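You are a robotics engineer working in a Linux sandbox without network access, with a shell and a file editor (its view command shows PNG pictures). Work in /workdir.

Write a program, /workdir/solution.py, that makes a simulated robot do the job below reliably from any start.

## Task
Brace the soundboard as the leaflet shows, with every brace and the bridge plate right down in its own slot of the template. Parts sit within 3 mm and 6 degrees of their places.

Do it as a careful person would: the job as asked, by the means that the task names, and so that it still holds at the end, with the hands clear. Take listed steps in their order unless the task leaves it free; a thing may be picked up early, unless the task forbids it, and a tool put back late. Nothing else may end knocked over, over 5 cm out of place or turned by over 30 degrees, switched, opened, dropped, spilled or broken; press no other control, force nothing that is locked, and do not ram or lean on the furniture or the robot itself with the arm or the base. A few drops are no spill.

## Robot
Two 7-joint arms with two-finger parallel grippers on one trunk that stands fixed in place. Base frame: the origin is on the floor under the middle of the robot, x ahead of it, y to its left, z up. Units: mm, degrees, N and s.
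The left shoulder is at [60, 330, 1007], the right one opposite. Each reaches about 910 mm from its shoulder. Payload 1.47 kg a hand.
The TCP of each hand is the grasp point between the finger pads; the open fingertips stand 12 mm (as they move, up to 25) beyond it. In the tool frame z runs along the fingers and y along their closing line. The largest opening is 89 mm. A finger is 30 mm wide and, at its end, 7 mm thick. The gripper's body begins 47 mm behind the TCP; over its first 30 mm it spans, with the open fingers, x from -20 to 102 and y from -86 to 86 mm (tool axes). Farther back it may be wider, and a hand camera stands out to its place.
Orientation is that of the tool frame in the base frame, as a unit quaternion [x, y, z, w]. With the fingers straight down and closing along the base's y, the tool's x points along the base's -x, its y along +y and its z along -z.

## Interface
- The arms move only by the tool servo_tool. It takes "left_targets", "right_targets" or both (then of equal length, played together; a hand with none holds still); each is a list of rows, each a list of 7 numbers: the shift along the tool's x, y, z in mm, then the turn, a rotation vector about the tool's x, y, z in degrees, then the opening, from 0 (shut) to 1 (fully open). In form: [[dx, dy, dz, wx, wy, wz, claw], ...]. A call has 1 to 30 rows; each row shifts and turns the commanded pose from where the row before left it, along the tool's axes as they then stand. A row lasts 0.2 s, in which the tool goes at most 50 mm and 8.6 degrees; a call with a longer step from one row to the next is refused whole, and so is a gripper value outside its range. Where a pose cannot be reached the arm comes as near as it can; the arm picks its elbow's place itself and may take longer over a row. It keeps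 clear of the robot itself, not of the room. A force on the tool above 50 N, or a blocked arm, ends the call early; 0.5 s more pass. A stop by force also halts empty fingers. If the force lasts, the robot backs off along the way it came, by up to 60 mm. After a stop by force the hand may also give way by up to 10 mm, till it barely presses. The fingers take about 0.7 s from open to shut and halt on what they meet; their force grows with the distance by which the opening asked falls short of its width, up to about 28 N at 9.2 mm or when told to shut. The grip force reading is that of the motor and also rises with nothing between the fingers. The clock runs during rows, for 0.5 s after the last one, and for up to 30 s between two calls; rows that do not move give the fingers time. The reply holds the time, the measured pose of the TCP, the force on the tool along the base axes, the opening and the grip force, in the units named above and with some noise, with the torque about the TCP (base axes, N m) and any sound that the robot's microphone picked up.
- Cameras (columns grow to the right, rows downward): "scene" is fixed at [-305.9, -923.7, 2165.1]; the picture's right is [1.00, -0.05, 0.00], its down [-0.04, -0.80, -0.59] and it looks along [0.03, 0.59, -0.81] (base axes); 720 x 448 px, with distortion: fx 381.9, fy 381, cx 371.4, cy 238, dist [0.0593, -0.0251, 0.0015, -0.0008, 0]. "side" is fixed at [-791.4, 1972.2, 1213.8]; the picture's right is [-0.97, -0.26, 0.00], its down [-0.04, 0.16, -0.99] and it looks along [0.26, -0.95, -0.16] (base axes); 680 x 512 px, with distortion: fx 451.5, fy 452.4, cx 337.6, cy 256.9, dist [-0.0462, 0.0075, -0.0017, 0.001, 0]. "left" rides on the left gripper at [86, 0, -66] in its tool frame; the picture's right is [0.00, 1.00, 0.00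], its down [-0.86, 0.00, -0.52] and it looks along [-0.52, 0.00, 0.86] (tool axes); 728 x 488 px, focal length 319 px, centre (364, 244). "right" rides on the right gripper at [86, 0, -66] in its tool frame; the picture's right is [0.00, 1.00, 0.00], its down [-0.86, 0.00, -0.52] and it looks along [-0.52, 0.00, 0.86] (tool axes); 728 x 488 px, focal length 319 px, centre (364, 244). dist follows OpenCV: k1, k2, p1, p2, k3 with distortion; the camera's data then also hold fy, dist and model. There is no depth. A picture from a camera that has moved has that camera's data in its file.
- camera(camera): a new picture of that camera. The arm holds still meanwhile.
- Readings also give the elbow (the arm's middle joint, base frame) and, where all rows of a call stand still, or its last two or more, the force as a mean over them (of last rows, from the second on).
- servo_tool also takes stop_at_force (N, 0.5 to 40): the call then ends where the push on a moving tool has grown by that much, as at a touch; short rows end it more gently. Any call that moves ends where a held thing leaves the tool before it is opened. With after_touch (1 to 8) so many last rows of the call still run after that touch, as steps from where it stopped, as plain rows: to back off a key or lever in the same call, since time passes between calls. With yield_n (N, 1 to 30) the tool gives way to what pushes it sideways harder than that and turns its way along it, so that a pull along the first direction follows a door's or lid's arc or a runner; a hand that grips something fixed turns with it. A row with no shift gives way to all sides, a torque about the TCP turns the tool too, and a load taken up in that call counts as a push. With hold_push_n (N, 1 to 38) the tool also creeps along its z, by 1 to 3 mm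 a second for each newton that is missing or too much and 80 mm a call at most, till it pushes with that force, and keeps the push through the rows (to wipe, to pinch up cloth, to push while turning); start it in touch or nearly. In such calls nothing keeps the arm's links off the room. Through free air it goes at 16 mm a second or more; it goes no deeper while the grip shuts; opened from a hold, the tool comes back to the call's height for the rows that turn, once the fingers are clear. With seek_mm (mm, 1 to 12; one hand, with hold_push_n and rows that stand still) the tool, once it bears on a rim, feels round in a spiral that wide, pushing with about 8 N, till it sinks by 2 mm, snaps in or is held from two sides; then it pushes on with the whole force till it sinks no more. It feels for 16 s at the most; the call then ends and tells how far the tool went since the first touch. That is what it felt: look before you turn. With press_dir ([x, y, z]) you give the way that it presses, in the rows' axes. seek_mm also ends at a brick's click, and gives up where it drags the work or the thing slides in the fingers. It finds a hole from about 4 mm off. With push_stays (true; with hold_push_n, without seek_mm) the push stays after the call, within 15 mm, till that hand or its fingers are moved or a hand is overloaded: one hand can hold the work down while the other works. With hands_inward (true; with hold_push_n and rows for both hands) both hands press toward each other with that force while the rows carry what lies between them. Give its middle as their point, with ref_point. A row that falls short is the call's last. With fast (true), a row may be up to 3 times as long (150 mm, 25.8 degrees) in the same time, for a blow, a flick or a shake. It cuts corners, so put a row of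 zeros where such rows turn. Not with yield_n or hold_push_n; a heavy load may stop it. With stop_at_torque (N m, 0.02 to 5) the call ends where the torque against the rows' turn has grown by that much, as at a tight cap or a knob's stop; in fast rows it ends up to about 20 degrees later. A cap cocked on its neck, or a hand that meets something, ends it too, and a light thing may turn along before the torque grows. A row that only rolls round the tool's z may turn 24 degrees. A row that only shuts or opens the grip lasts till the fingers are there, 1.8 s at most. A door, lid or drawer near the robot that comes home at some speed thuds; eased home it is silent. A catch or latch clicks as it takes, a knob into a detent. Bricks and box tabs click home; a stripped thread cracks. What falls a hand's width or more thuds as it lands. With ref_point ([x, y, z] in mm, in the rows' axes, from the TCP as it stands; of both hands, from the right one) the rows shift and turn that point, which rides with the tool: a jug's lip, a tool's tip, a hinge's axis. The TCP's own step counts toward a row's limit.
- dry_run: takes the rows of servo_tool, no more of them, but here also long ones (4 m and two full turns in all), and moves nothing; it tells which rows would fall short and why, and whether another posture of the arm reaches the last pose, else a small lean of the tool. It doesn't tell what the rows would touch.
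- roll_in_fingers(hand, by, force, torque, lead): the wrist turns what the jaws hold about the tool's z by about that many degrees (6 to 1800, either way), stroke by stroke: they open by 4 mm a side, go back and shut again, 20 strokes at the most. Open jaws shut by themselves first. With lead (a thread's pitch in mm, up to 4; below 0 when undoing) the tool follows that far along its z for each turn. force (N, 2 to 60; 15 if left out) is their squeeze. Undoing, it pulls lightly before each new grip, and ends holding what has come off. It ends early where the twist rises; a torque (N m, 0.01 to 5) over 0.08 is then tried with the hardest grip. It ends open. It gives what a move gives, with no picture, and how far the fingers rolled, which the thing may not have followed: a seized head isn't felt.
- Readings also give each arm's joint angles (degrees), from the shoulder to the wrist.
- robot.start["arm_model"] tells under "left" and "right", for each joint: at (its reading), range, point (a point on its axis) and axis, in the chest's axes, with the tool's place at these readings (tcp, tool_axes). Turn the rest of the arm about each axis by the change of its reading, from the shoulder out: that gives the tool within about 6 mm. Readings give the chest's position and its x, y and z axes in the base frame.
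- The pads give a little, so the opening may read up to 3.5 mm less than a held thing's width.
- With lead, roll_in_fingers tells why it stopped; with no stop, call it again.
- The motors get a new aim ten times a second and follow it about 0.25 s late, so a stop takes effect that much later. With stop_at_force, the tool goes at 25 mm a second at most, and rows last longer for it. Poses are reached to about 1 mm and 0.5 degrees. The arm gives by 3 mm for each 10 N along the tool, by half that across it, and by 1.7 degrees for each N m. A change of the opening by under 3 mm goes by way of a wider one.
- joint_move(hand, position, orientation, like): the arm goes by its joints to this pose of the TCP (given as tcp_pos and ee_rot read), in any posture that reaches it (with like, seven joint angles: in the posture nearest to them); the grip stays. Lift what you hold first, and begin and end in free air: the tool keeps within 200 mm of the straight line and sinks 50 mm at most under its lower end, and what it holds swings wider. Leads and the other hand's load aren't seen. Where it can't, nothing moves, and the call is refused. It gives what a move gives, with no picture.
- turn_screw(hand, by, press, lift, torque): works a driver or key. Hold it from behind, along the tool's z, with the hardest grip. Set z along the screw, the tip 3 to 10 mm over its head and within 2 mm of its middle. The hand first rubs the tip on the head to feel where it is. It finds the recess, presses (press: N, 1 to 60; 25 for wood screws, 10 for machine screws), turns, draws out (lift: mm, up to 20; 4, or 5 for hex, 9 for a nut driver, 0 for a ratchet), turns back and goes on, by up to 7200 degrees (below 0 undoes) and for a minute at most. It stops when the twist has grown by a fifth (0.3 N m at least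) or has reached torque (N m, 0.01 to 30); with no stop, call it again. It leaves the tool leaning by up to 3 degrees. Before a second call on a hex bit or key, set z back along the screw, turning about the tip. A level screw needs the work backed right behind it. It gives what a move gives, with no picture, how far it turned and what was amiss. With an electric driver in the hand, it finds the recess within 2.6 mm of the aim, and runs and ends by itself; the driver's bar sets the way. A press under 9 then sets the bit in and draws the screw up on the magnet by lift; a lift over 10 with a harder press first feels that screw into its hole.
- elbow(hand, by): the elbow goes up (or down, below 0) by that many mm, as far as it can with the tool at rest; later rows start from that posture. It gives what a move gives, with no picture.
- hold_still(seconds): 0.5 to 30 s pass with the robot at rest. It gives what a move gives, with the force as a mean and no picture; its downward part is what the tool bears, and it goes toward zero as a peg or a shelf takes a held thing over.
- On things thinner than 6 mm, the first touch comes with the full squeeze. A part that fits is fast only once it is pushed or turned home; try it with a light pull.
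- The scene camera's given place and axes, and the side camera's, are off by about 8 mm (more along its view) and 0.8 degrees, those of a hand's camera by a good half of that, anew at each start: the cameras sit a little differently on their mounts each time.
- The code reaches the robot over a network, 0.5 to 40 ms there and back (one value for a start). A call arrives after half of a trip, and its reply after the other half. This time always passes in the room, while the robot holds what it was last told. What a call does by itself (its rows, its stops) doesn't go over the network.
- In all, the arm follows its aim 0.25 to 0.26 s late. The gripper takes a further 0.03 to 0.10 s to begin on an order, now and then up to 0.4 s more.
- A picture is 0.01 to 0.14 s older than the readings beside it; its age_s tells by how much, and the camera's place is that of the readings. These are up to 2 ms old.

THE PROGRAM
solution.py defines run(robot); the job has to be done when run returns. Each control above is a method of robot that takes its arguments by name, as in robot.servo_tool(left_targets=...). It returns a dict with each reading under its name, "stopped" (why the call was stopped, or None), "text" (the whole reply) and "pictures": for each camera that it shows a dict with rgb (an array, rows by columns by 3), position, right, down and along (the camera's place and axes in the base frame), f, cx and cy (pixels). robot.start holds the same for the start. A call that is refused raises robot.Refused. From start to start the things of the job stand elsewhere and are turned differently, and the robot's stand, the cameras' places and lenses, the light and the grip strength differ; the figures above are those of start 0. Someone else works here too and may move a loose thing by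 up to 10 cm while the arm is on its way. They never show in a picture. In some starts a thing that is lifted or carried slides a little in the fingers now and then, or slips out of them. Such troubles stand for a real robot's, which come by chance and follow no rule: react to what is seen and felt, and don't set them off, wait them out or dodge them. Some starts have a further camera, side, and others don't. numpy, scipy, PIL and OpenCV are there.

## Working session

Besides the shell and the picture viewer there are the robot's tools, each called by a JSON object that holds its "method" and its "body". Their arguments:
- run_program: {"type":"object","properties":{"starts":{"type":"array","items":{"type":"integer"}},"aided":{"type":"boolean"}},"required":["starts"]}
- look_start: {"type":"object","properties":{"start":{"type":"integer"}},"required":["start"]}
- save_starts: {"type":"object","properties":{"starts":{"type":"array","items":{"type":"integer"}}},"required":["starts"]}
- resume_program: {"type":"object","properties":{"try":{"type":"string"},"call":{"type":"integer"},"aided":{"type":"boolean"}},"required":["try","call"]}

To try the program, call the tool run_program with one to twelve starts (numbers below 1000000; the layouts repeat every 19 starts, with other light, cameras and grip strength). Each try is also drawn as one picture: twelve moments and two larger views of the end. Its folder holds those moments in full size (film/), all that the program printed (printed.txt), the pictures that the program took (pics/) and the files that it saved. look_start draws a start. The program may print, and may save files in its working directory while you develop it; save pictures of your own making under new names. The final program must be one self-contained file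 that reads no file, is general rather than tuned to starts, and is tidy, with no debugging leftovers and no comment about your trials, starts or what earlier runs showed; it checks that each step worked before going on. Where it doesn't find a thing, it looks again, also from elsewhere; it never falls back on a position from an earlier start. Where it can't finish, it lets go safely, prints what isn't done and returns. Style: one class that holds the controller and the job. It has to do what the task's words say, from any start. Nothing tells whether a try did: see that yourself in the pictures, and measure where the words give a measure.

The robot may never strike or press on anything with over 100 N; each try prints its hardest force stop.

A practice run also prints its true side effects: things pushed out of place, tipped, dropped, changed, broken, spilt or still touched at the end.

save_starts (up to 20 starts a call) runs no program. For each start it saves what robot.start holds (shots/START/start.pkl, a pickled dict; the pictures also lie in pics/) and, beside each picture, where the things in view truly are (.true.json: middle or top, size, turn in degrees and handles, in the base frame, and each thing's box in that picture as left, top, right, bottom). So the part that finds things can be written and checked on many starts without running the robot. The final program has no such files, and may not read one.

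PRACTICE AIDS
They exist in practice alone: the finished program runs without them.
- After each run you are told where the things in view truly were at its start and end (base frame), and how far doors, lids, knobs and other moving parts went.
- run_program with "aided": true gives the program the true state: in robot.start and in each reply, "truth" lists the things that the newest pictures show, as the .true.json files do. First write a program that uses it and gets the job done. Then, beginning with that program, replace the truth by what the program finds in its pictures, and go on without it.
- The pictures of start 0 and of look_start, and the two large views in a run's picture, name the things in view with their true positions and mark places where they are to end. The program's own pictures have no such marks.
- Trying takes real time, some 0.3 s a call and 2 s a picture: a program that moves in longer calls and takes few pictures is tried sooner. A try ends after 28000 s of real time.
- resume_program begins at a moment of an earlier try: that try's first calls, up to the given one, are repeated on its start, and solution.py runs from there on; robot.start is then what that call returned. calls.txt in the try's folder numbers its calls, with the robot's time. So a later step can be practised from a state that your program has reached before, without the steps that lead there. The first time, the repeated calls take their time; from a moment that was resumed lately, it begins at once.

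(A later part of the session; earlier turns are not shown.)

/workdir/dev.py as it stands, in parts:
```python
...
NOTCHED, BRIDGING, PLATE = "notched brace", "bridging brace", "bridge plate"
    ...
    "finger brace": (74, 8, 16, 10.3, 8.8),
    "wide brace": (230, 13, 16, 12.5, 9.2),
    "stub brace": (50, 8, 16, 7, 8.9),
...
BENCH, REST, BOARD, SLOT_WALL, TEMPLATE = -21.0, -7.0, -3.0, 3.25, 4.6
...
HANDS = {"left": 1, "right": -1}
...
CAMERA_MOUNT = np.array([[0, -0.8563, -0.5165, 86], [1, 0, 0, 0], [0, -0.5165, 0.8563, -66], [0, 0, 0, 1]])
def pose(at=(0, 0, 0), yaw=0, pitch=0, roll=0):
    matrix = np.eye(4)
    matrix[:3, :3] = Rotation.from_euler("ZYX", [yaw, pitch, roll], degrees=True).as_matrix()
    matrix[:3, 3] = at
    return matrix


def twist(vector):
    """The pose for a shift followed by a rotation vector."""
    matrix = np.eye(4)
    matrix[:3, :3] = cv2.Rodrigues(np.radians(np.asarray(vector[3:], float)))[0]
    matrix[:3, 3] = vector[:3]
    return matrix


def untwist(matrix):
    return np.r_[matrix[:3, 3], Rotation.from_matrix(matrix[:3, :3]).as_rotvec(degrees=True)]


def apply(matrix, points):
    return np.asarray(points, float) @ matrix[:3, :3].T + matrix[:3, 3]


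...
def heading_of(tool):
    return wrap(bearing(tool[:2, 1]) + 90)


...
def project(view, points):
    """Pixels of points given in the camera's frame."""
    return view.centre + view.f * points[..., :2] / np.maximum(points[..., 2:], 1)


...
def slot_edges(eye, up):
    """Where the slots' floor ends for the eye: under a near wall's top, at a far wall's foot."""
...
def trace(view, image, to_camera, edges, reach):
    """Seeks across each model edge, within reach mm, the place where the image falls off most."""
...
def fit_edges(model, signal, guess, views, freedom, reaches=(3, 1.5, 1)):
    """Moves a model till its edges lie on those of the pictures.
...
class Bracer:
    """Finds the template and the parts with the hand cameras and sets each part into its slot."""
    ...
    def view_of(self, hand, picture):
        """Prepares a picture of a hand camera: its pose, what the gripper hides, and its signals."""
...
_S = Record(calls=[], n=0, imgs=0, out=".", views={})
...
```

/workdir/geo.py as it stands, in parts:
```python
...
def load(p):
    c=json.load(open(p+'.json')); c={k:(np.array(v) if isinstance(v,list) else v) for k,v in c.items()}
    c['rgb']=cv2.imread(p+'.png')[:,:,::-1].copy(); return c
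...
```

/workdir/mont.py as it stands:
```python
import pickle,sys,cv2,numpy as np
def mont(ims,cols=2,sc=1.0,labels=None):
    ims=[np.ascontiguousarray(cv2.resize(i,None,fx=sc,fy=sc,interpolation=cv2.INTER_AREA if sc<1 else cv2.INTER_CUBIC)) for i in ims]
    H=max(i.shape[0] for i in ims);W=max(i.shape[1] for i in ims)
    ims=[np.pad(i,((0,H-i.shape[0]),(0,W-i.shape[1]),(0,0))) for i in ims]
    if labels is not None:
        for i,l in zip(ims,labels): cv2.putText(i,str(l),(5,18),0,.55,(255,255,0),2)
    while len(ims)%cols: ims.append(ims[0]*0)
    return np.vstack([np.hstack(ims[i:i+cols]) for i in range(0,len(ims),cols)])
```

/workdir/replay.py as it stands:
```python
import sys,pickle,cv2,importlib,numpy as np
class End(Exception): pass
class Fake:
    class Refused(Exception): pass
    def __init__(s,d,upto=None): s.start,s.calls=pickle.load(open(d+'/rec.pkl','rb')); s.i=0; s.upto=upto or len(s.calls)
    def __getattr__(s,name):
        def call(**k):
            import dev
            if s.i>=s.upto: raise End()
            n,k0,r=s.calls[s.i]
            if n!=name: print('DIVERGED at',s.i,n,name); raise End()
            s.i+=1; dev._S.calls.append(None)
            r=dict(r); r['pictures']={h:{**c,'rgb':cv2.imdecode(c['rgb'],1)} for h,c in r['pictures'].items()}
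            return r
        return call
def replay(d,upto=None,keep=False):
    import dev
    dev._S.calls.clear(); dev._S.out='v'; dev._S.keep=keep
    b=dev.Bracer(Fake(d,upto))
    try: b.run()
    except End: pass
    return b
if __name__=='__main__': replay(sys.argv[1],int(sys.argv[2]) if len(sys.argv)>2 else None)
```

View /workdir/v/a.png

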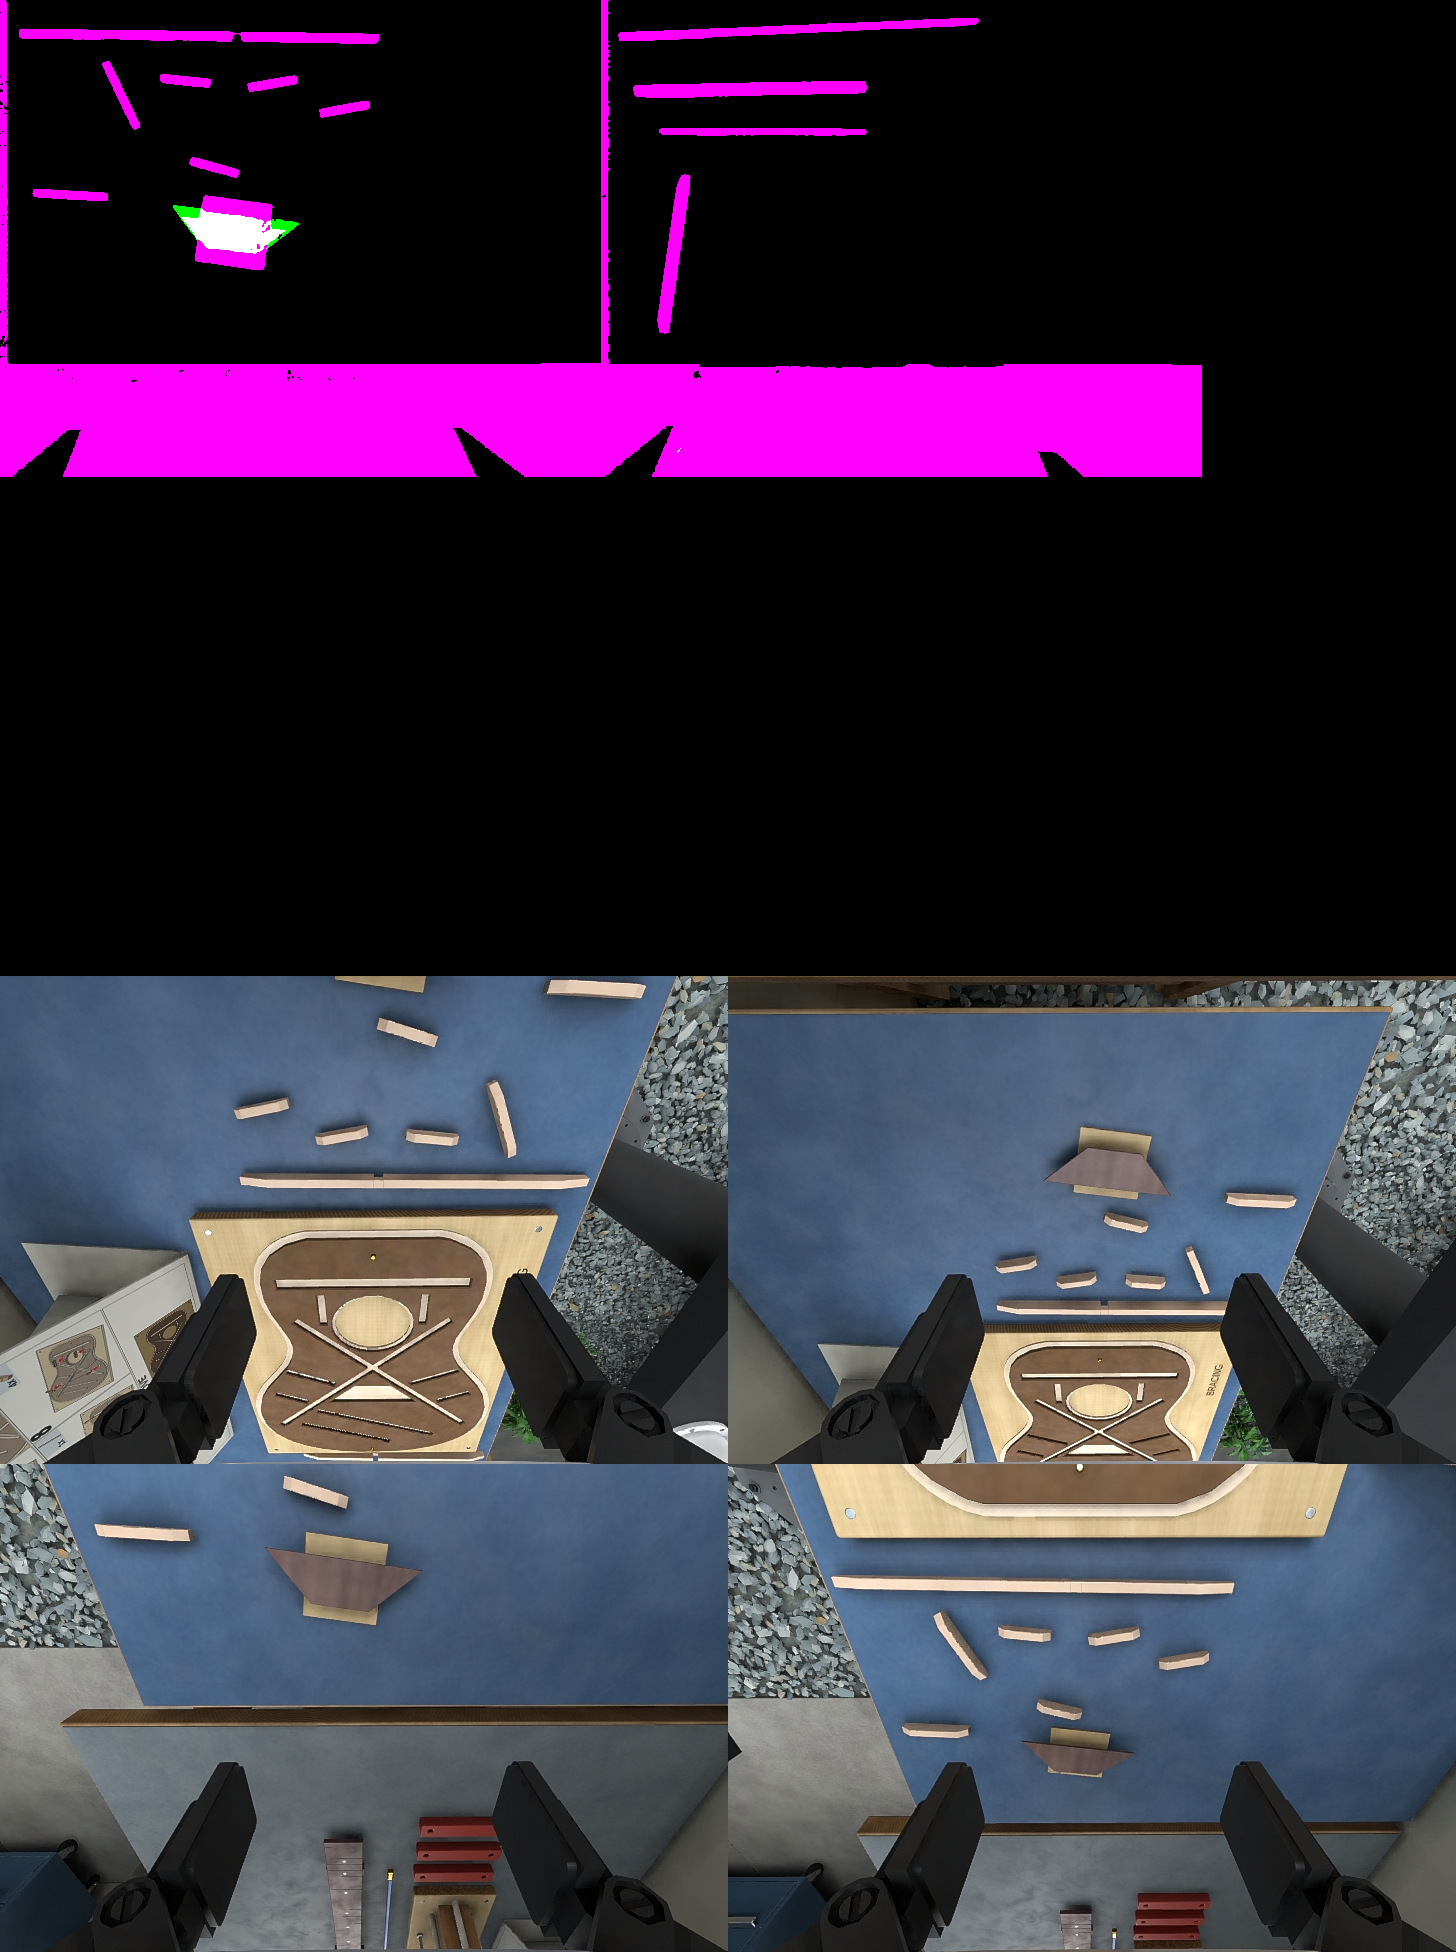

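```bash
cd /workdir; cat > t3.py <<'E'
import pickle,sys,numpy as np,cv2
from dev import *
import dev
from replay import *
np.set_printoptions(precision=2,suppress=True,linewidth=200)
def M(r,h):
    m=np.eye(4);m[:3,:3]=Rotation.from_quat(r[h+'_ee_rot']).as_matrix();m[:3,3]=r[h+'_tcp_pos'];return m
def C(c):
    m=np.eye(4);m[:3,:3]=Rotation.from_matrix(np.stack([c['right'],c['down'],c['along']],1)).as_matrix();m[:3,3]=c['position'];return m
MOUNT=CAMERA_MOUNT.copy();MOUNT[:3,:3]=Rotation.from_matrix(MOUNT[:3,:3]).as_matrix()
d='runs/005_start0'
start,calls=pickle.load(open(d+'/rec.pkl','rb'))
for h in HANDS:
  for i,(n,k,r) in enumerate(calls[:115]):
    if n=='camera' and k['camera']==h:
        T=M(calls[i-1][2],h); K=C(r['pictures'][h])@inv(MOUNT)
        print(h,i+1,round(heading_of(T)),'base',K[:3,3]-T[:3,3],Rotation.from_matrix(K[:3,:3]@T[:3,:3].T).as_rotvec(degrees=True),'tool',untwist(inv(T)@K),r['pictures'][h]['age_s'])
print(calls[3][2]['text'])
E
python3 t3.py; head -75 runs/004_start0/printed.txt | cut -c1-150
```

```text
left 35 -90 base [0.07 0.19 1.72] [-0.    0.07  0.03] tool [-0.19 -0.07 -1.72 -0.07  0.   -0.03] 0.025
left 38 -90 base [ 0.3  -0.17  1.29] [-0.03 -0.03  0.08] tool [-0.1  -0.3  -1.3   0.01  0.03 -0.08] 0.043
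left 41 0 base [0.16 0.42 1.73] [0.01 0.11 0.02] tool [ 1.01 -0.41 -1.42  0.02 -0.11 -0.01] 0.033
left 44 0 base [0.91 0.29 1.65] [-0.04  0.05  0.01] tool [ 0.91 -0.29 -1.65 -0.04 -0.05 -0.01] 0.049
left 47 90 base [0.33 0.63 1.52] [0.01 0.07 0.05] tool [ 0.62  0.33 -1.53  0.07  0.01 -0.05] 0.045
left 50 90 base [0.32 0.54 1.63] [-0.05  0.03 -0.06] tool [ 1.06  0.59 -1.25  0.01 -0.06  0.06] 0.04
left 53 90 base [0.49 1.13 1.63] [-0.13  0.01  0.05] tool [ 1.14  0.48 -1.62  0.01 -0.13 -0.05] 0.027
left 56 90 base [0.28 0.92 1.55] [-0.08 -0.    0.04] tool [ 0.96  0.41 -1.49 -0.   -0.07 -0.05] 0.032
left 59 -90 base [0.17 0.17 1.59] [-0.    0.03  0.01] tool [-0.23 -0.3  -1.56 -0.03  0.   -0.01] 0.041
left 62 -90 base [0.29 0.03 1.27] [0.03 0.06 0.04] tool [-0.03 -0.29 -1.27 -0.06 -0.03 -0.04] 0.036
left 66 -3 base [0.6  0.28 1.58] [-0.07  0.1   0.03] tool [ 0.59 -0.31 -1.57 -0.07 -0.1  -0.03] 0.041
left 71 -2 base [0.68 0.01 1.78] [0.04 0.06 0.  ] tool [ 0.68 -0.02 -1.78  0.04 -0.06 -0.01] 0.019
left 76 -45 base [0.51 0.21 1.37] [0.03 0.1  0.02] tool [ 0.21 -0.49 -1.37 -0.04 -0.09 -0.02] 0.032
left 83 -45 base [0.44 0.28 1.83] [0.06 0.   0.01] tool [ 0.11 -0.5  -1.83  0.04 -0.04 -0.01] 0.025
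left 86 -45 base [0.47 0.42 1.35] [-0.02  0.14 -0.02] tool [ 0.05 -0.63 -1.35 -0.12 -0.08  0.02] 0.029
left 89 90 base [0.03 0.66 1.65] [-0.03 -0.01 -0.03] tool [ 0.66  0.03 -1.65 -0.01 -0.03  0.03] 0.042
left 92 90 base [0.33 0.88 1.55] [-0.01 -0.01  0.07] tool [ 0.93  0.45 -1.49 -0.01 -0.01 -0.07] 0.041
left 95 -90 base [0.19 0.02 1.66] [-0.02  0.   -0.  ] tool [-0.08 -0.32 -1.63 -0.    0.02  0.  ] 0.017
left 98 -90 base [0.19 0.35 1.3 ] [0.05 0.02 0.1 ] tool [-0.35 -0.19 -1.3  -0.02 -0.05 -0.1 ] 0.042
left 115 90 base [0.49 0.72 1.49] [-0.05  0.07  0.03] tool [ 0.72  0.5  -1.48  0.07 -0.05 -0.03] 0.044
right 4 90 base [-0.4   0.97  0.93] [-0.04  0.04 -0.05] tool [ 1.07 -0.27 -0.88  0.04 -0.05  0.05] 0.027
right 7 90 base [-0.22  1.07  0.77] [-0.07 -0.03  0.03] tool [ 0.92 -0.16 -0.95 -0.04 -0.07 -0.03] 0.035
right 10 0 base [-0.32  0.83  0.88] [-0.05  0.07  0.08] tool [ 0.16 -0.83 -0.92 -0.   -0.07 -0.09] 0.032
right 13 0 base [0.12 0.65 0.88] [-0.    0.1   0.07] tool [ 0.12 -0.65 -0.88 -0.   -0.1  -0.07] 0.038
right 16 -90 base [-0.61  0.41  0.64] [ 0.01 -0.03  0.05] tool [-0.41  0.62 -0.64  0.03 -0.01 -0.05] 0.037
right 19 -92 base [-0.46  0.5   0.54] [0.06 0.05 0.05] tool [-0.36  0.27 -0.74 -0.05 -0.07 -0.04] 0.019
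right 22 -90 base [-0.37  0.47  0.59] [ 0.06 -0.02  0.02] tool [-0.47  0.37 -0.59  0.02 -0.06 -0.02] 0.036
right 25 -90 base [-0.36  0.31  0.71] [0.01 0.05 0.1 ] tool [-0.31  0.37 -0.71 -0.05 -0.01 -0.1 ] 0.041
right 28 90 base [-0.32  0.91  0.44] [-0.08  0.01  0.05] tool [ 0.91 -0.31 -0.45  0.01 -0.08 -0.05] 0.049
right 31 90 base [-0.67  1.23  0.72] [-0.07  0.02 -0.05] tool [ 1.23 -0.67 -0.72  0.02 -0.07  0.05] 0.024
right 102 -90 base [-0.41  0.24  0.52] [ 0.03  0.04 -0.05] tool [-0.24  0.41 -0.52 -0.04 -0.03  0.05] 0.021
right 105 -90 base [-0.38  0.13  0.61] [0.02 0.07 0.06] tool [-0.13  0.38 -0.61 -0.07 -0.02 -0.06] 0.036
right 108 90 base [-0.5   1.04  0.99] [-0.12 -0.01  0.08] tool [ 1.04 -0.5  -0.99 -0.01 -0.12 -0.08] 0.024
right 111 90 base [-0.63  1.05  0.86] [-0.14  0.04  0.06] tool [ 1.04 -0.62 -0.87  0.04 -0.14 -0.06] 0.047
taken
go left [550 500 950] err [-0.5 -1.2  0.1] [ 0.09 -0.07 -0.02] None F [0.0, 0.8, 0.0] w 88.9 t 3.9 []
go left [740 560 820] err [0.9 0.5 1.1] [0.   0.23 0.  ] None F [0.1, -0.3, -0.5] w 88.9 t 7.5 []
hold [741.  560.7 821.4] [-0.11  0.11  0.  ] [-10.0, 72.3, -33.0, 30.9, 31.6, 81.6, -26.4] [0.1, -0.1, -0.4] [0.07, 0.06, -0.09] 88.9 8.5 None
hold [741.  560.8 821.3] [-0.11  0.11  0.  ] [-10.0, 72.3, -33.0, 30.9, 31.6, 81.6, -26.4] [-0.4, -0.6, 0.4] [0.18, -0.21, 0.37] 88.9 9.5 None
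hold [741.  560.8 821.3] [-0.11  0.11  0.  ] [-10.0, 72.3, -33.0, 30.9, 31.6, 81.6, -26.4] [0.0, -0.8, -0.7] [0.32, 0.19, 0.26] 88.9 10.5 None
zero [740.2 561.  820.8] [0.   0.11 0.  ] [-9.4, 71.5, -33.1, 32.7, 31.7, 80.8, -26.8] [0.0, 0.1, 0.0] [0.09, 0.16, -0.03] 88.9 12.0 None
zero [739.9 561.2 820.2] [0.   0.11 0.  ] [-9.4, 71.6, -33.1, 32.6, 31.7, 80.8, -26.8] [0.3, -0.1, -0.2] [0.09, 0.03, 0.03] 88.9 12.7 None
zero [739.9 561.2 820.2] [0.   0.11 0.  ] [-9.4, 71.6, -33.1, 32.6, 31.7, 80.8, -26.8] [-0.2, 0.5, -0.4] [-0.27, -0.05, 0.06] 88.9 13.4 None
zero [739.9 561.2 820.2] [0.   0.11 0.  ] [-9.4, 71.6, -33.1, 32.7, 31.7, 80.8, -26.8] [0.3, 0.2, -0.3] [-0.17, 0.08, 0.25] 88.9 14.1 None
zero [739.9 561.2 820.2] [-0.11  0.11  0.  ] [-9.4, 71.6, -33.1, 32.6, 31.7, 80.8, -26.8] [0.2, -0.3, 0.5] [-0.12, -0.28, -0.14] 88.9 14.8 None
zero [739.9 561.2 820.2] [0.   0.11 0.  ] [-9.4, 71.6, -33.1, 32.6, 31.7, 80.8, -26.8] [-0.5, 0.9, 0.4] [-0.05, 0.16, 0.05] 88.9 15.5 None
go left [700 560 820] err [ 0.4  0.1 -0.4] [-0.11  0.    0.  ] None F [0.0, -0.6, 0.5] w 88.9 t 16.3 []
hold [700.3 560.2 819.7] [0.   0.11 0.  ] [-0.2, 57.3, -35.4, 62.7, 31.5, 68.9, -33.7] [0.3, -0.6, 1.2] [0.2, -0.02, -0.21] 88.9 17.4 None
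hold [700.3 560.2 819.6] [-0.11  0.11  0.  ] [-0.2, 57.3, -35.4, 62.7, 31.5, 68.9, -33.7] [-0.3, -0.5, 0.1] [-0.11, -0.23, -0.14] 88.9 18.4 None
hold [700.3 560.2 819.6] [-0.11  0.11  0.  ] [-0.2, 57.3, -35.4, 62.7, 31.5, 68.9, -33.7] [-0.3, 1.3, 0.1] [-0.28, -0.23, -0.13] 88.9 19.4 None
zero [700.3 560.2 819.6] [-0.11  0.11  0.  ] [-0.2, 57.3, -35.4, 62.7, 31.5, 68.9, -33.7] [-0.3, -0.2, -0.7] [0.14, -0.23, -0.1] 88.9 20.1 None
zero [700.3 560.2 819.6] [0.   0.11 0.  ] [-0.2, 57.3, -35.4, 62.7, 31.5, 68.9, -33.7] [0.5, -0.2, -0.1] [-0.02, 0.11, 0.02] 88.9 20.8 None
zero [700.3 560.2 819.6] [-0.11  0.11  0.  ] [-0.2, 57.3, -35.4, 62.7, 31.5, 68.9, -33.7] [0.1, -0.3, 0.5] [-0.14, 0.22, -0.21] 88.9 21.5 None
zero [700.3 560.2 819.6] [-0.11  0.11  0.  ] [-0.2, 57.3, -35.4, 62.7, 31.5, 68.9, -33.7] [-0.6, 0.4, 0.0] [-0.44, 0.23, -0.42] 88.9 22.2 None
zero [700.3 560.2 819.6] [-0.11  0.11  0.  ] [-0.2, 57.3, -35.4, 62.7, 31.5, 68.9, -33.7] [0.5, -0.5, 0.3] [-0.1, -0.13, -0.11] 88.9 22.9 None
zero [700.3 560.2 819.6] [-0.11  0.11  0.  ] [-0.2, 57.3, -35.4, 62.7, 31.5, 68.9, -33.7] [0.2, 0.5, 0.7] [0.39, 0.07, 0.03] 88.9 23.6 None
x+.5 [700.3 560.2 819.6] [-0.11  0.11  0.  ] [-0.2, 57.3, -35.4, 62.7, 31.5, 68.9, -33.7] [-0.8, -0.4, -0.3] None 88.9 24.3 None
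x+.5 [701.1 560.1 819.8] [-0.11  0.23  0.  ] [-0.3, 57.6, -35.4, 62.2, 31.5, 69.1, -33.6] [0.1, -0.1, -0.4] None 88.9 25.0 None
x+.5 [701.1 560.  819.9] [-0.11  0.11  0.  ] [-0.3, 57.6, -35.4, 62.3, 31.5, 69.1, -33.6] [-0.5, 1.0, -0.4] None 88.9 25.7 None
x+.5 [702.3 560.  820.1] [0.   0.11 0.  ] [-0.5, 57.8, -35.3, 61.7, 31.5, 69.3, -33.4] [-0.4, -0.3, 0.0] None 88.9 26.4 None
x+.5 [702.3 560.  820. ] [-0.11  0.11  0.  ] [-0.5, 57.8, -35.3, 61.7, 31.5, 69.3, -33.4] [0.2, -0.2, 0.4] None 88.9 27.2 None
x+.5 [703.2 559.9 819.7] [-0.11  0.11  0.  ] [-0.6, 58.1, -35.3, 61.2, 31.5, 69.5, -33.3] [-0.8, 0.5, 0.0] None 88.9 27.9 None
x-.5 [703.3 559.8 819.7] [-0.11  0.11  0.  ] [-0.6, 58.0, -35.3, 61.2, 31.5, 69.5, -33.3] [-0.7, -0.4, 0.0] None 88.9 28.6 None
x-.5 [702.6 560.  820.1] [0.   0.11 0.  ] [-0.5, 57.8, -35.3, 61.7, 31.5, 69.3, -33.4] [-0.2, -0.5, 0.4] None 88.9 29.3 None
x-.5 [702.5 560.  820. ] [0.   0.11 0.  ] [0.1, 58.1, -36.4, 61.7, 32.5, 69.5, -33.8] [-0.6, -0.2, 0.2] None 88.9 30.0 None
x-.5 [701.  559.7 819.4] [-0.11  0.23  0.  ] [0.2, 57.9, -36.4, 62.2, 32.5, 69.4, -34.0] [-1.3, -0.2, 0.7] None 88.9 30.7 None
x-.5 [701.2 559.7 819.7] [0.   0.11 0.  ] [0.2, 57.9, -36.4, 62.2, 32.5, 69.4, -34.0] [-0.3, 0.0, 0.7] None 88.9 31.4 None
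x-.5 [700.1 560.  819.6] [-0.11  0.11  0.  ] [0.3, 57.6, -36.4, 62.7, 32.4, 69.2, -34.1] [0.1, 0.1, 0.1] None 88.9 32.1 None
y+.5 [700.2 560.  819.7] [0.   0.11 0.  ] [0.3, 57.6, -36.4, 62.6, 32.4, 69.2, -34.1] [0.0, 0.3, -0.1] None 88.9 32.8 None
y+.5 [700.2 558.8 819.8] [0.   0.11 0.  ] [0.5, 57.5, -36.4, 62.8, 32.4, 69.1, -34.0] [-1.0, 0.5, 0.1] None 88.9 33.5 None
y+.5 [700.2 558.8 819.7] [0.   0.11 0.  ] [0.4, 57.5, -36.4, 62.8, 32.4, 69.1, -34.0] [0.6, 0.9, 0.1] None 88.9 34.2 None
y+.5 [700.3 557.8 819.8] [0.   0.11 0.  ] [0.6, 57.4, -36.4, 63.0, 32.4, 69.0, -34.0] [-0.2, 0.3, -0.1] None 88.9 34.9 None
y+.5 [700.2 557.8 819.7] [-0.11  0.11  0.  ] [0.6, 57.4, -36.4, 63.0, 32.4, 69.0, -34.0] [-0.5, -0.7, -0.4] None 88.9 35.6 None
y+.5 [700.2 556.9 819.7] [0.   0.11 0.  ] [0.7, 57.3, -36.4, 63.2, 32.4, 68.9, -33.9] [0.3, 0.6, 0.2] None 88.9 36.3 None
y-.5 [699.9 558.  819.8] [-0.11  0.23  0.  ] [0.6, 57.4, -36.4, 63.1, 32.4, 69.0, -34.0] [-0.2, -0.1, -0.3] None 88.9 37.0 None
y-.5 [700.  557.9 819.8] [0.   0.11 0.  ] [0.6, 57.4, -36.4, 63.0, 32.4, 69.0, -34.0] [0.2, -0.2, 0.0] None 88.9 37.8 None
y-.5 [700.  557.9 819.9] [-0.11  0.11  0.  ] [0.6, 57.4, -36.4, 63.0, 32.4, 69.0, -34.0] [0.1, -0.5, 0.6] None 88.9 38.5 None
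y-.5 [700.1 559.1 819.5] [-0.11  0.23  0.  ] [0.4, 57.5, -36.4, 62.9, 32.4, 69.1, -34.0] [0.8, 0.0, -0.7] None 88.9 39.2 None
y-.5 [700.1 559.1 819.6] [0.   0.11 0.  ] [0.4, 57.5, -36.4, 62.9, 32.4, 69.1, -34.0] [0.0, 0.7, 0.3] None 88.9 39.9 None
y-.5 [700.2 559.9 819.5] [-0.11  0.23  0.  ] [0.3, 57.6, -36.3, 62.7, 32.4, 69.2, -34.0] [-0.6, -0.1, -1.0] None 88.9 40.6 None
r+.2 [700.3 559.9 819.6] [0.   0.11 0.  ] [0.3, 57.6, -36.4, 62.7, 32.4, 69.2, -34.0] [0.2, -0.8, -1.0] None 88.9 41.3 None
r+.2 [700.2 559.9 819.5] [-0.11  0.11 -0.46] [0.2, 57.6, -36.3, 62.7, 32.3, 69.1, -34.5] [0.0, 0.0, 0.4] None 88.9 42.0 None
r+.2 [700.3 559.8 819.6] [-0.11  0.11 -0.46] [0.2, 57.6, -36.3, 62.7, 32.3, 69.1, -34.5] [0.5, -0.1, 0.0] None 88.9 42.7 None
r+.2 [700.2 559.8 819.5] [-0.11  0.23 -1.03] [0.2, 57.6, -36.2, 62.7, 32.2, 69.1, -35.0] [0.4, -0.1, 0.4] None 88.9 43.4 None
r-.2 [700.3 559.9 819.7] [-0.11  0.11 -0.46] [0.2, 57.5, -36.2, 62.7, 32.3, 69.1, -34.5] [0.5, 0.3, 0.5] None 88.9 44.1 None
r-.2 [700.2 559.9 819.5] [-0.11  0.23 -0.46] [0.2, 57.6, -36.2, 62.7, 32.3, 69.1, -34.5] [0.2, 0.3, -0.5] None 88.9 44.8 None
r-.2 [700.2 559.9 819.6] [-0.11  0.11 -0.46] [0.2, 57.6, -36.2, 62.7, 32.3, 69.1, -34.5] [-0.4, -0.8, 0.2] None 88.9 45.5 None
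r-.2 [700.2 559.9 819.6] [-0.11  0.11  0.  ] [0.3, 57.6, -36.3, 62.7, 32.3, 69.1, -34.0] [0.1, 0.0, -0.1] None 88.9 46.2 None
z+5 [700.5 560.  814.9] [-0.11  0.23  0.  ] [0.1, 58.0, -36.1, 62.7, 32.4, 68.7, -34.1] [-1.0, -0.1, -0.6] None 88.9 47.0 None
z+5 [700.9 559.3 809.9] [-0.11  0.11  0.  ] [0.2, 58.3, -35.9, 62.9, 32.5, 68.2, -34.0] [0.1, 0.4, -0.4] None 88.9 47.6 None
z+5 [700.8 559.4 805. ] [-0.11  0.23  0.  ] [0.1, 58.7, -35.7, 63.0, 32.6, 67.7, -34.1] [0.0, -0.1, 1.2] None 88.9 48.4 None
z+5 [701.  559.2 800.1] [-0.11  0.11  0.  ] [0.1, 59.0, -35.5, 63.2, 32.7, 67.1, -34.2] [-0.1, 0.2, 0.4] None 88.9 49.1 None
z+5 [701.1 559.5 794.9] [-0.11  0.11  0.  ] [0.0, 59.5, -35.3, 63.2, 32.8, 66.6, -34.2] [-0.1, -0.6, 0.8] None 88.9 49.8 None
z+5 [700.3 559.9 789. ] [-0.11  0.23  0.  ] [0.0, 59.8, -35.1, 63.7, 33.0, 66.0, -34.4] [-0.5, -0.7, 0.6] None 88.9 50.5 None
claw [700.3 559.7 789.5] [-0.11  0.23  0.  ] [0.0, 59.7, -35.0, 63.7, 32.9, 66.0, -34.4] [-0.2, 0.2, 0.9] [0.07, 0.24, -0.04] 0.3 51.8 None
touch [700.8 560.5 764.5] [-0.11  0.23  0.  ] [-0.7, 61.9, -33.9, 63.6, 33.3, 63.7, -34.6] [0.3, -0.9, 0.6] None 0.3 55.4 stopped in row 16 (left hand
time_s: 55.4
left_tcp_pos: [700.8, 560.5, 764.5]
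left_ee_rot: [1.0, 0.0, -0.002, 0.001]
left_force: [0.3, -0.9, 0.6]
left_ft_torque: [0.06, -0.02, 0.0]
left_gripper_width: 0.3
left_grasp_force: 22.7
left_joint angles: [-0.7, 61.9, -33.9, 63.6, 33.3, 63.7, -34.6]
left_elbow: [342.4, 363.2, 1108.0]
right_tcp_pos: [374.0, -116.1, 1079.3]
right_ee_rot: [0.0, 1.0, 0.0, 0.0]
right_force: [-0.8, 0.4, -0.5]
right_ft_torque: [0.03, -0.01, 0.0]
right_gripper_width: 89.0
```

```bash
cd /workdir; cat > t4.py <<'E'
import pickle,sys,numpy as np,cv2
from dev import *
import dev
np.set_printoptions(precision=2,suppress=True,linewidth=200)
def M(r,h):
    m=np.eye(4);m[:3,:3]=Rotation.from_quat(r[h+'_ee_rot']).as_matrix();m[:3,3]=r[h+'_tcp_pos'];return m
def C(c):
    m=np.eye(4);m[:3,:3]=Rotation.from_matrix(np.stack([c['right'],c['down'],c['along']],1)).as_matrix();m[:3,3]=c['position'];return m
MOUNT=CAMERA_MOUNT.copy();MOUNT[:3,:3]=Rotation.from_matrix(MOUNT[:3,:3]).as_matrix()
start,calls=pickle.load(open('runs/005_start0/rec.pkl','rb'))
L=pickle.load(open('runs/003_start0/log.pkl','rb'))
E=[(e['h'],e['read'],e['cam']) for e in L]
E2=[(k['camera'],calls[i-1][2],{**r['pictures'][k['camera']],'rgb':cv2.imdecode(r['pictures'][k['camera']]['rgb'],1)}) for i,(n,k,r) in enumerate(calls[:63]) if n=='camera']
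b=Bracer(Record(start=start))
b.template={h:pose((670,70,761)) for h in HANDS}
b.mount={'left':MOUNT@twist([-1.11,2.16,-9.56,.09,.59,.18]),'right':MOUNT@twist([-3.74,3.51,-4.21,.07,.1,.26])}
for name,EE in (('003',E),('005',E2)):
 for hand in HANDS:
  S=[]
  for h,r,c in EE:
    if h!=hand: continue
    b.readings.update(r); v=b.view_of(h,c)
    fit=fit_edges(slot_edges,'pale',np.eye(4),[v],(10,10,10,1,1,1),(6,3,2,1))
    if fit.support>.8 and fit.count>150:
        tc=inv(v.camera)@fit.pose; pts=trace(v,v.pale,tc,slot_edges(inv(tc)[:3,3],None),1).points; pts=pts[::len(pts)//20]
        S.append((v,pts,project(v,apply(tc,pts)),M(r,h),C(c)@inv(MOUNT)))
  for src in (3,4):
    for extra in ('none','tilt','focal','both'):
        sig=np.array([6,6,6,.6,.6,.6,15,15,15,.1,.1,2]+[.3 if extra in('tilt','both') else 1e-4]*2+[.01 if extra in('focal','both') else 1e-6])
        def res(y,per=False):
            x=y*sig
            out=[]
            for s in S:
                T=s[src].copy(); T[:3,:3]=twist([0,0,0,x[12],x[13],0])[:3,:3]@T[:3,:3]
                p=project(s[0],apply(inv(T@MOUNT@twist(x[:6]))@pose((670,70,761))@twist(x[6:12]),s[1]))
                out.append((s[0].centre+(p-s[0].centre)*(1+x[14])-s[2]).ravel())
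            if per: return np.array([np.sqrt(np.mean(o**2)) for o in out])
            return np.concatenate(out+[y])
        r=least_squares(res,np.zeros(15))
        print(name,hand,len(S),'read' if src==3 else 'camd',extra,'rms %.3f'%np.sqrt(np.mean(r.fun[:-15]**2)),(r.x*sig)[:14],'%.4f'%(r.x*sig)[14])
    print(res(r.x,True))
E
python3 t4.py
```

```text
003 left 20 read none rms 0.248 [-0.92  2.36 -9.3   0.18  0.5   0.23  0.02 -0.01  0.18  0.03 -0.02  0.    0.    0.  ] 0.0000
003 left 20 read tilt rms 0.244 [-0.9   2.3  -9.28  0.16  0.5   0.23 -0.09  0.04  0.11  0.05  0.02  0.    0.03  0.05] 0.0000
003 left 20 read focal rms 0.247 [-0.92  2.34 -9.42  0.17  0.5   0.23  0.02 -0.01  0.17  0.03 -0.02  0.    0.    0.  ] 0.0007
003 left 20 read both rms 0.244 [-0.9   2.28 -9.41  0.16  0.5   0.23 -0.09  0.04  0.1   0.05  0.02  0.    0.03  0.05] 0.0007
[0.19 0.19 0.18 0.12 0.22 0.12 0.14 0.2  0.47 0.37 0.12 0.32 0.21 0.2  0.29 0.21 0.1  0.38 0.26 0.19]
003 left 20 camd none rms 0.206 [-0.99  2.53 -8.85  0.18  0.49  0.26  0.21  0.39  1.37  0.02  0.01  0.02 -0.   -0.  ] 0.0000
003 left 20 camd tilt rms 0.204 [-0.99  2.58 -8.86  0.19  0.5   0.26  0.29  0.4   1.42  0.02 -0.02  0.03  0.   -0.04] 0.0000
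003 left 20 camd focal rms 0.206 [-0.99  2.53 -8.92  0.18  0.49  0.26  0.21  0.39  1.37  0.02  0.01  0.02  0.   -0.  ] 0.0004
003 left 20 camd both rms 0.204 [-0.99  2.57 -8.92  0.19  0.5   0.26  0.29  0.4   1.41  0.02 -0.02  0.03  0.   -0.04] 0.0004
[0.13 0.22 0.22 0.1  0.2  0.2  0.23 0.17 0.21 0.18 0.16 0.27 0.09 0.18 0.18 0.28 0.23 0.24 0.28 0.15]
003 right 8 read none rms 0.165 [-3.66  3.63 -4.79  0.04  0.03  0.32  0.23 -0.23  0.63  0.01 -0.01 -0.18  0.   -0.  ] -0.0000
003 right 8 read tilt rms 0.158 [-3.6   3.7  -4.79  0.05  0.01  0.32  0.33 -0.11  0.73  0.05 -0.03 -0.19  0.05 -0.04] -0.0000
003 right 8 read focal rms 0.165 [-3.66  3.64 -4.77  0.04  0.03  0.32  0.23 -0.23  0.63  0.01 -0.01 -0.18  0.   -0.  ] -0.0001
003 right 8 read both rms 0.158 [-3.6   3.71 -4.78  0.06  0.01  0.32  0.33 -0.11  0.73  0.05 -0.03 -0.19  0.05 -0.04] -0.0001
[0.15 0.21 0.19 0.11 0.12 0.16 0.13 0.16]
003 right 8 camd none rms 0.198 [-3.85  3.19 -3.48  0.06  0.11  0.14 -0.55  0.78 -0.08  0.   -0.01  0.08  0.   -0.  ] 0.0000
003 right 8 camd tilt rms 0.191 [-3.81  3.31 -3.47  0.09  0.1   0.15 -0.36  0.83  0.02  0.02 -0.05  0.07  0.03 -0.07] 0.0000
003 right 8 camd focal rms 0.193 [-3.86  3.12 -3.78  0.05  0.11  0.15 -0.54  0.77 -0.15 -0.   -0.    0.07  0.   -0.  ] 0.0017
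003 right 8 camd both rms 0.188 [-3.81  3.23 -3.75  0.07  0.1   0.15 -0.39  0.86 -0.03  0.02 -0.03  0.06  0.04 -0.06] 0.0015
[0.16 0.15 0.08 0.23 0.19 0.24 0.16 0.23]
005 left 7 read none rms 0.207 [-1.07  2.21 -9.62  0.1   0.56  0.23  0.03  0.02  0.41 -0.01  0.    0.05  0.    0.  ] 0.0000
005 left 7 read tilt rms 0.206 [-1.07  2.22 -9.61  0.11  0.56  0.22 -0.    0.02  0.38 -0.01  0.01  0.05  0.    0.02] 0.0000
005 left 7 read focal rms 0.195 [-1.09  2.03 -9.89  0.08  0.56  0.22  0.06  0.05  0.2  -0.    0.01  0.05 -0.    0.  ] 0.0024
005 left 7 read both rms 0.194 [-1.08  2.05 -9.9   0.08  0.56  0.22  0.04  0.02  0.2  -0.01  0.02  0.05 -0.01  0.01] 0.0024
[0.14 0.28 0.13 0.22 0.23 0.2  0.09]
005 left 7 camd none rms 0.186 [-0.83  2.36 -8.51  0.2   0.49  0.25  0.3   0.34  0.93  0.02  0.02  0.04 -0.   -0.  ] 0.0000
005 left 7 camd tilt rms 0.178 [-0.84  2.4  -8.56  0.2   0.48  0.26  0.39  0.28  1.04  0.   -0.01  0.02 -0.02 -0.06] 0.0000
005 left 7 camd focal rms 0.178 [-0.84  2.23 -8.71  0.18  0.49  0.24  0.32  0.36  0.78  0.02  0.03  0.04 -0.   -0.  ] 0.0017
005 left 7 camd both rms 0.166 [-0.85  2.24 -8.83  0.18  0.49  0.26  0.43  0.28  0.87  0.   -0.01  0.02 -0.03 -0.06] 0.0022
[0.11 0.13 0.25 0.18 0.2  0.13 0.11]
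005 right 7 read none rms 0.170 [-3.69  3.65 -4.27  0.09  0.1   0.2  -0.02 -0.03  0.07  0.01  0.03 -0.03  0.    0.  ] 0.0000
005 right 7 read tilt rms 0.169 [-3.69  3.68 -4.28  0.1   0.1   0.2  -0.04  0.    0.09  0.02  0.04 -0.03  0.01  0.01] 0.0000
005 right 7 read focal rms 0.169 [-3.7   3.6  -4.35  0.09  0.1   0.2  -0.01 -0.03  0.01  0.01  0.03 -0.03  0.    0.  ] 0.0007
005 right 7 read both rms 0.166 [-3.7   3.62 -4.4   0.09  0.1   0.2  -0.03  0.02  0.02  0.02  0.04 -0.03  0.02  0.01] 0.0010
[0.21 0.11 0.18 0.12 0.16 0.25 0.06]
005 right 7 camd none rms 0.169 [-3.97  3.69 -3.69  0.14  0.14  0.2  -0.4   0.72  0.29 -0.    0.04  0.03  0.   -0.  ] -0.0000
005 right 7 camd tilt rms 0.168 [-3.97  3.71 -3.73  0.14  0.15  0.2  -0.34  0.74  0.37  0.    0.02  0.03  0.01 -0.03] -0.0000
005 right 7 camd focal rms 0.169 [-3.96  3.7  -3.67  0.14  0.14  0.2  -0.4   0.72  0.3  -0.    0.04  0.03 -0.   -0.  ] -0.0002
005 right 7 camd both rms 0.168 [-3.97  3.72 -3.72  0.14  0.15  0.2  -0.34  0.74  0.38  0.    0.02  0.03  0.01 -0.03] -0.0001
[0.06 0.17 0.23 0.11 0.18 0.25 0.05]
```

```bash
cd /workdir; cat > vis.py <<'E'
from dev import *
import dev
from mont import mont
def overlay(view,model,signal,T,sc=4,reach=1.5,pad=15,maxw=1500):
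    tc=inv(view.camera)@T; e=model(inv(tc)[:3,3],T[2,:3]); t=trace(view,getattr(view,signal),tc,e,reach)
    if t is None: return np.zeros((10,10,3),np.uint8)
    p=project(view,apply(tc,t.points)); lo=np.maximum(p.min(0)-pad,0).astype(int); hi=np.minimum(p.max(0)+pad,(728,488)).astype(int)
    sc=min(sc,maxw/(hi[0]-lo[0]))
    im=cv2.resize(np.clip(view.rgb[lo[1]:hi[1],lo[0]:hi[0]],0,255).astype(np.uint8),None,fx=sc,fy=sc,interpolation=cv2.INTER_CUBIC)
    good=t.found&(np.abs(t.offset)<.6+.35*t.scale)
    f=lambda q:tuple(np.int32(((q-lo+.5)*sc-.5)*16))
    for a,b,g,fo in zip(p,t.pixels,good,t.found):
        cv2.circle(im,f(a),24,(0,200,0) if g else (255,0,0),-1,cv2.LINE_AA,4)
        if fo and not g: cv2.line(im,f(a),f(b),(255,0,255),1,cv2.LINE_AA,4)
    return im
def stack(ims,name='v/a.png'):
    W=max(i.shape[1] for i in ims); cv2.imwrite(name,np.vstack([np.pad(i,((0,4),(0,W-i.shape[1]),(0,0))) for i in ims])[...,::-1])
def row(ims):
    H=max(i.shape[0] for i in ims); return np.hstack([np.pad(i,((0,H-i.shape[0]),(0,4),(0,0))) for i in ims])
E
cat > t5.py <<'E'
from vis import *; from replay import *
import io,contextlib
with contextlib.redirect_stdout(io.StringIO()): b=replay('runs/005_start0',62,True)
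V=dev._S.views
ims=[]
for p in b.loose:
    if p.kind in ('wide brace',) and p.pose[1,3]>0:
        ims+=[overlay(v,functools.partial(outline_edges,p.kind),'warm',p.pose,5) for v in p.views]
T=pose((-9,-485,REST),-8)
ims.append(row([overlay(V[n],functools.partial(outline_edges,PLATE),'warm',T,2.5) for n in (22,25,28,31)]))
stack(ims)
E
python3 t5.py
```

```text
(no output)
```

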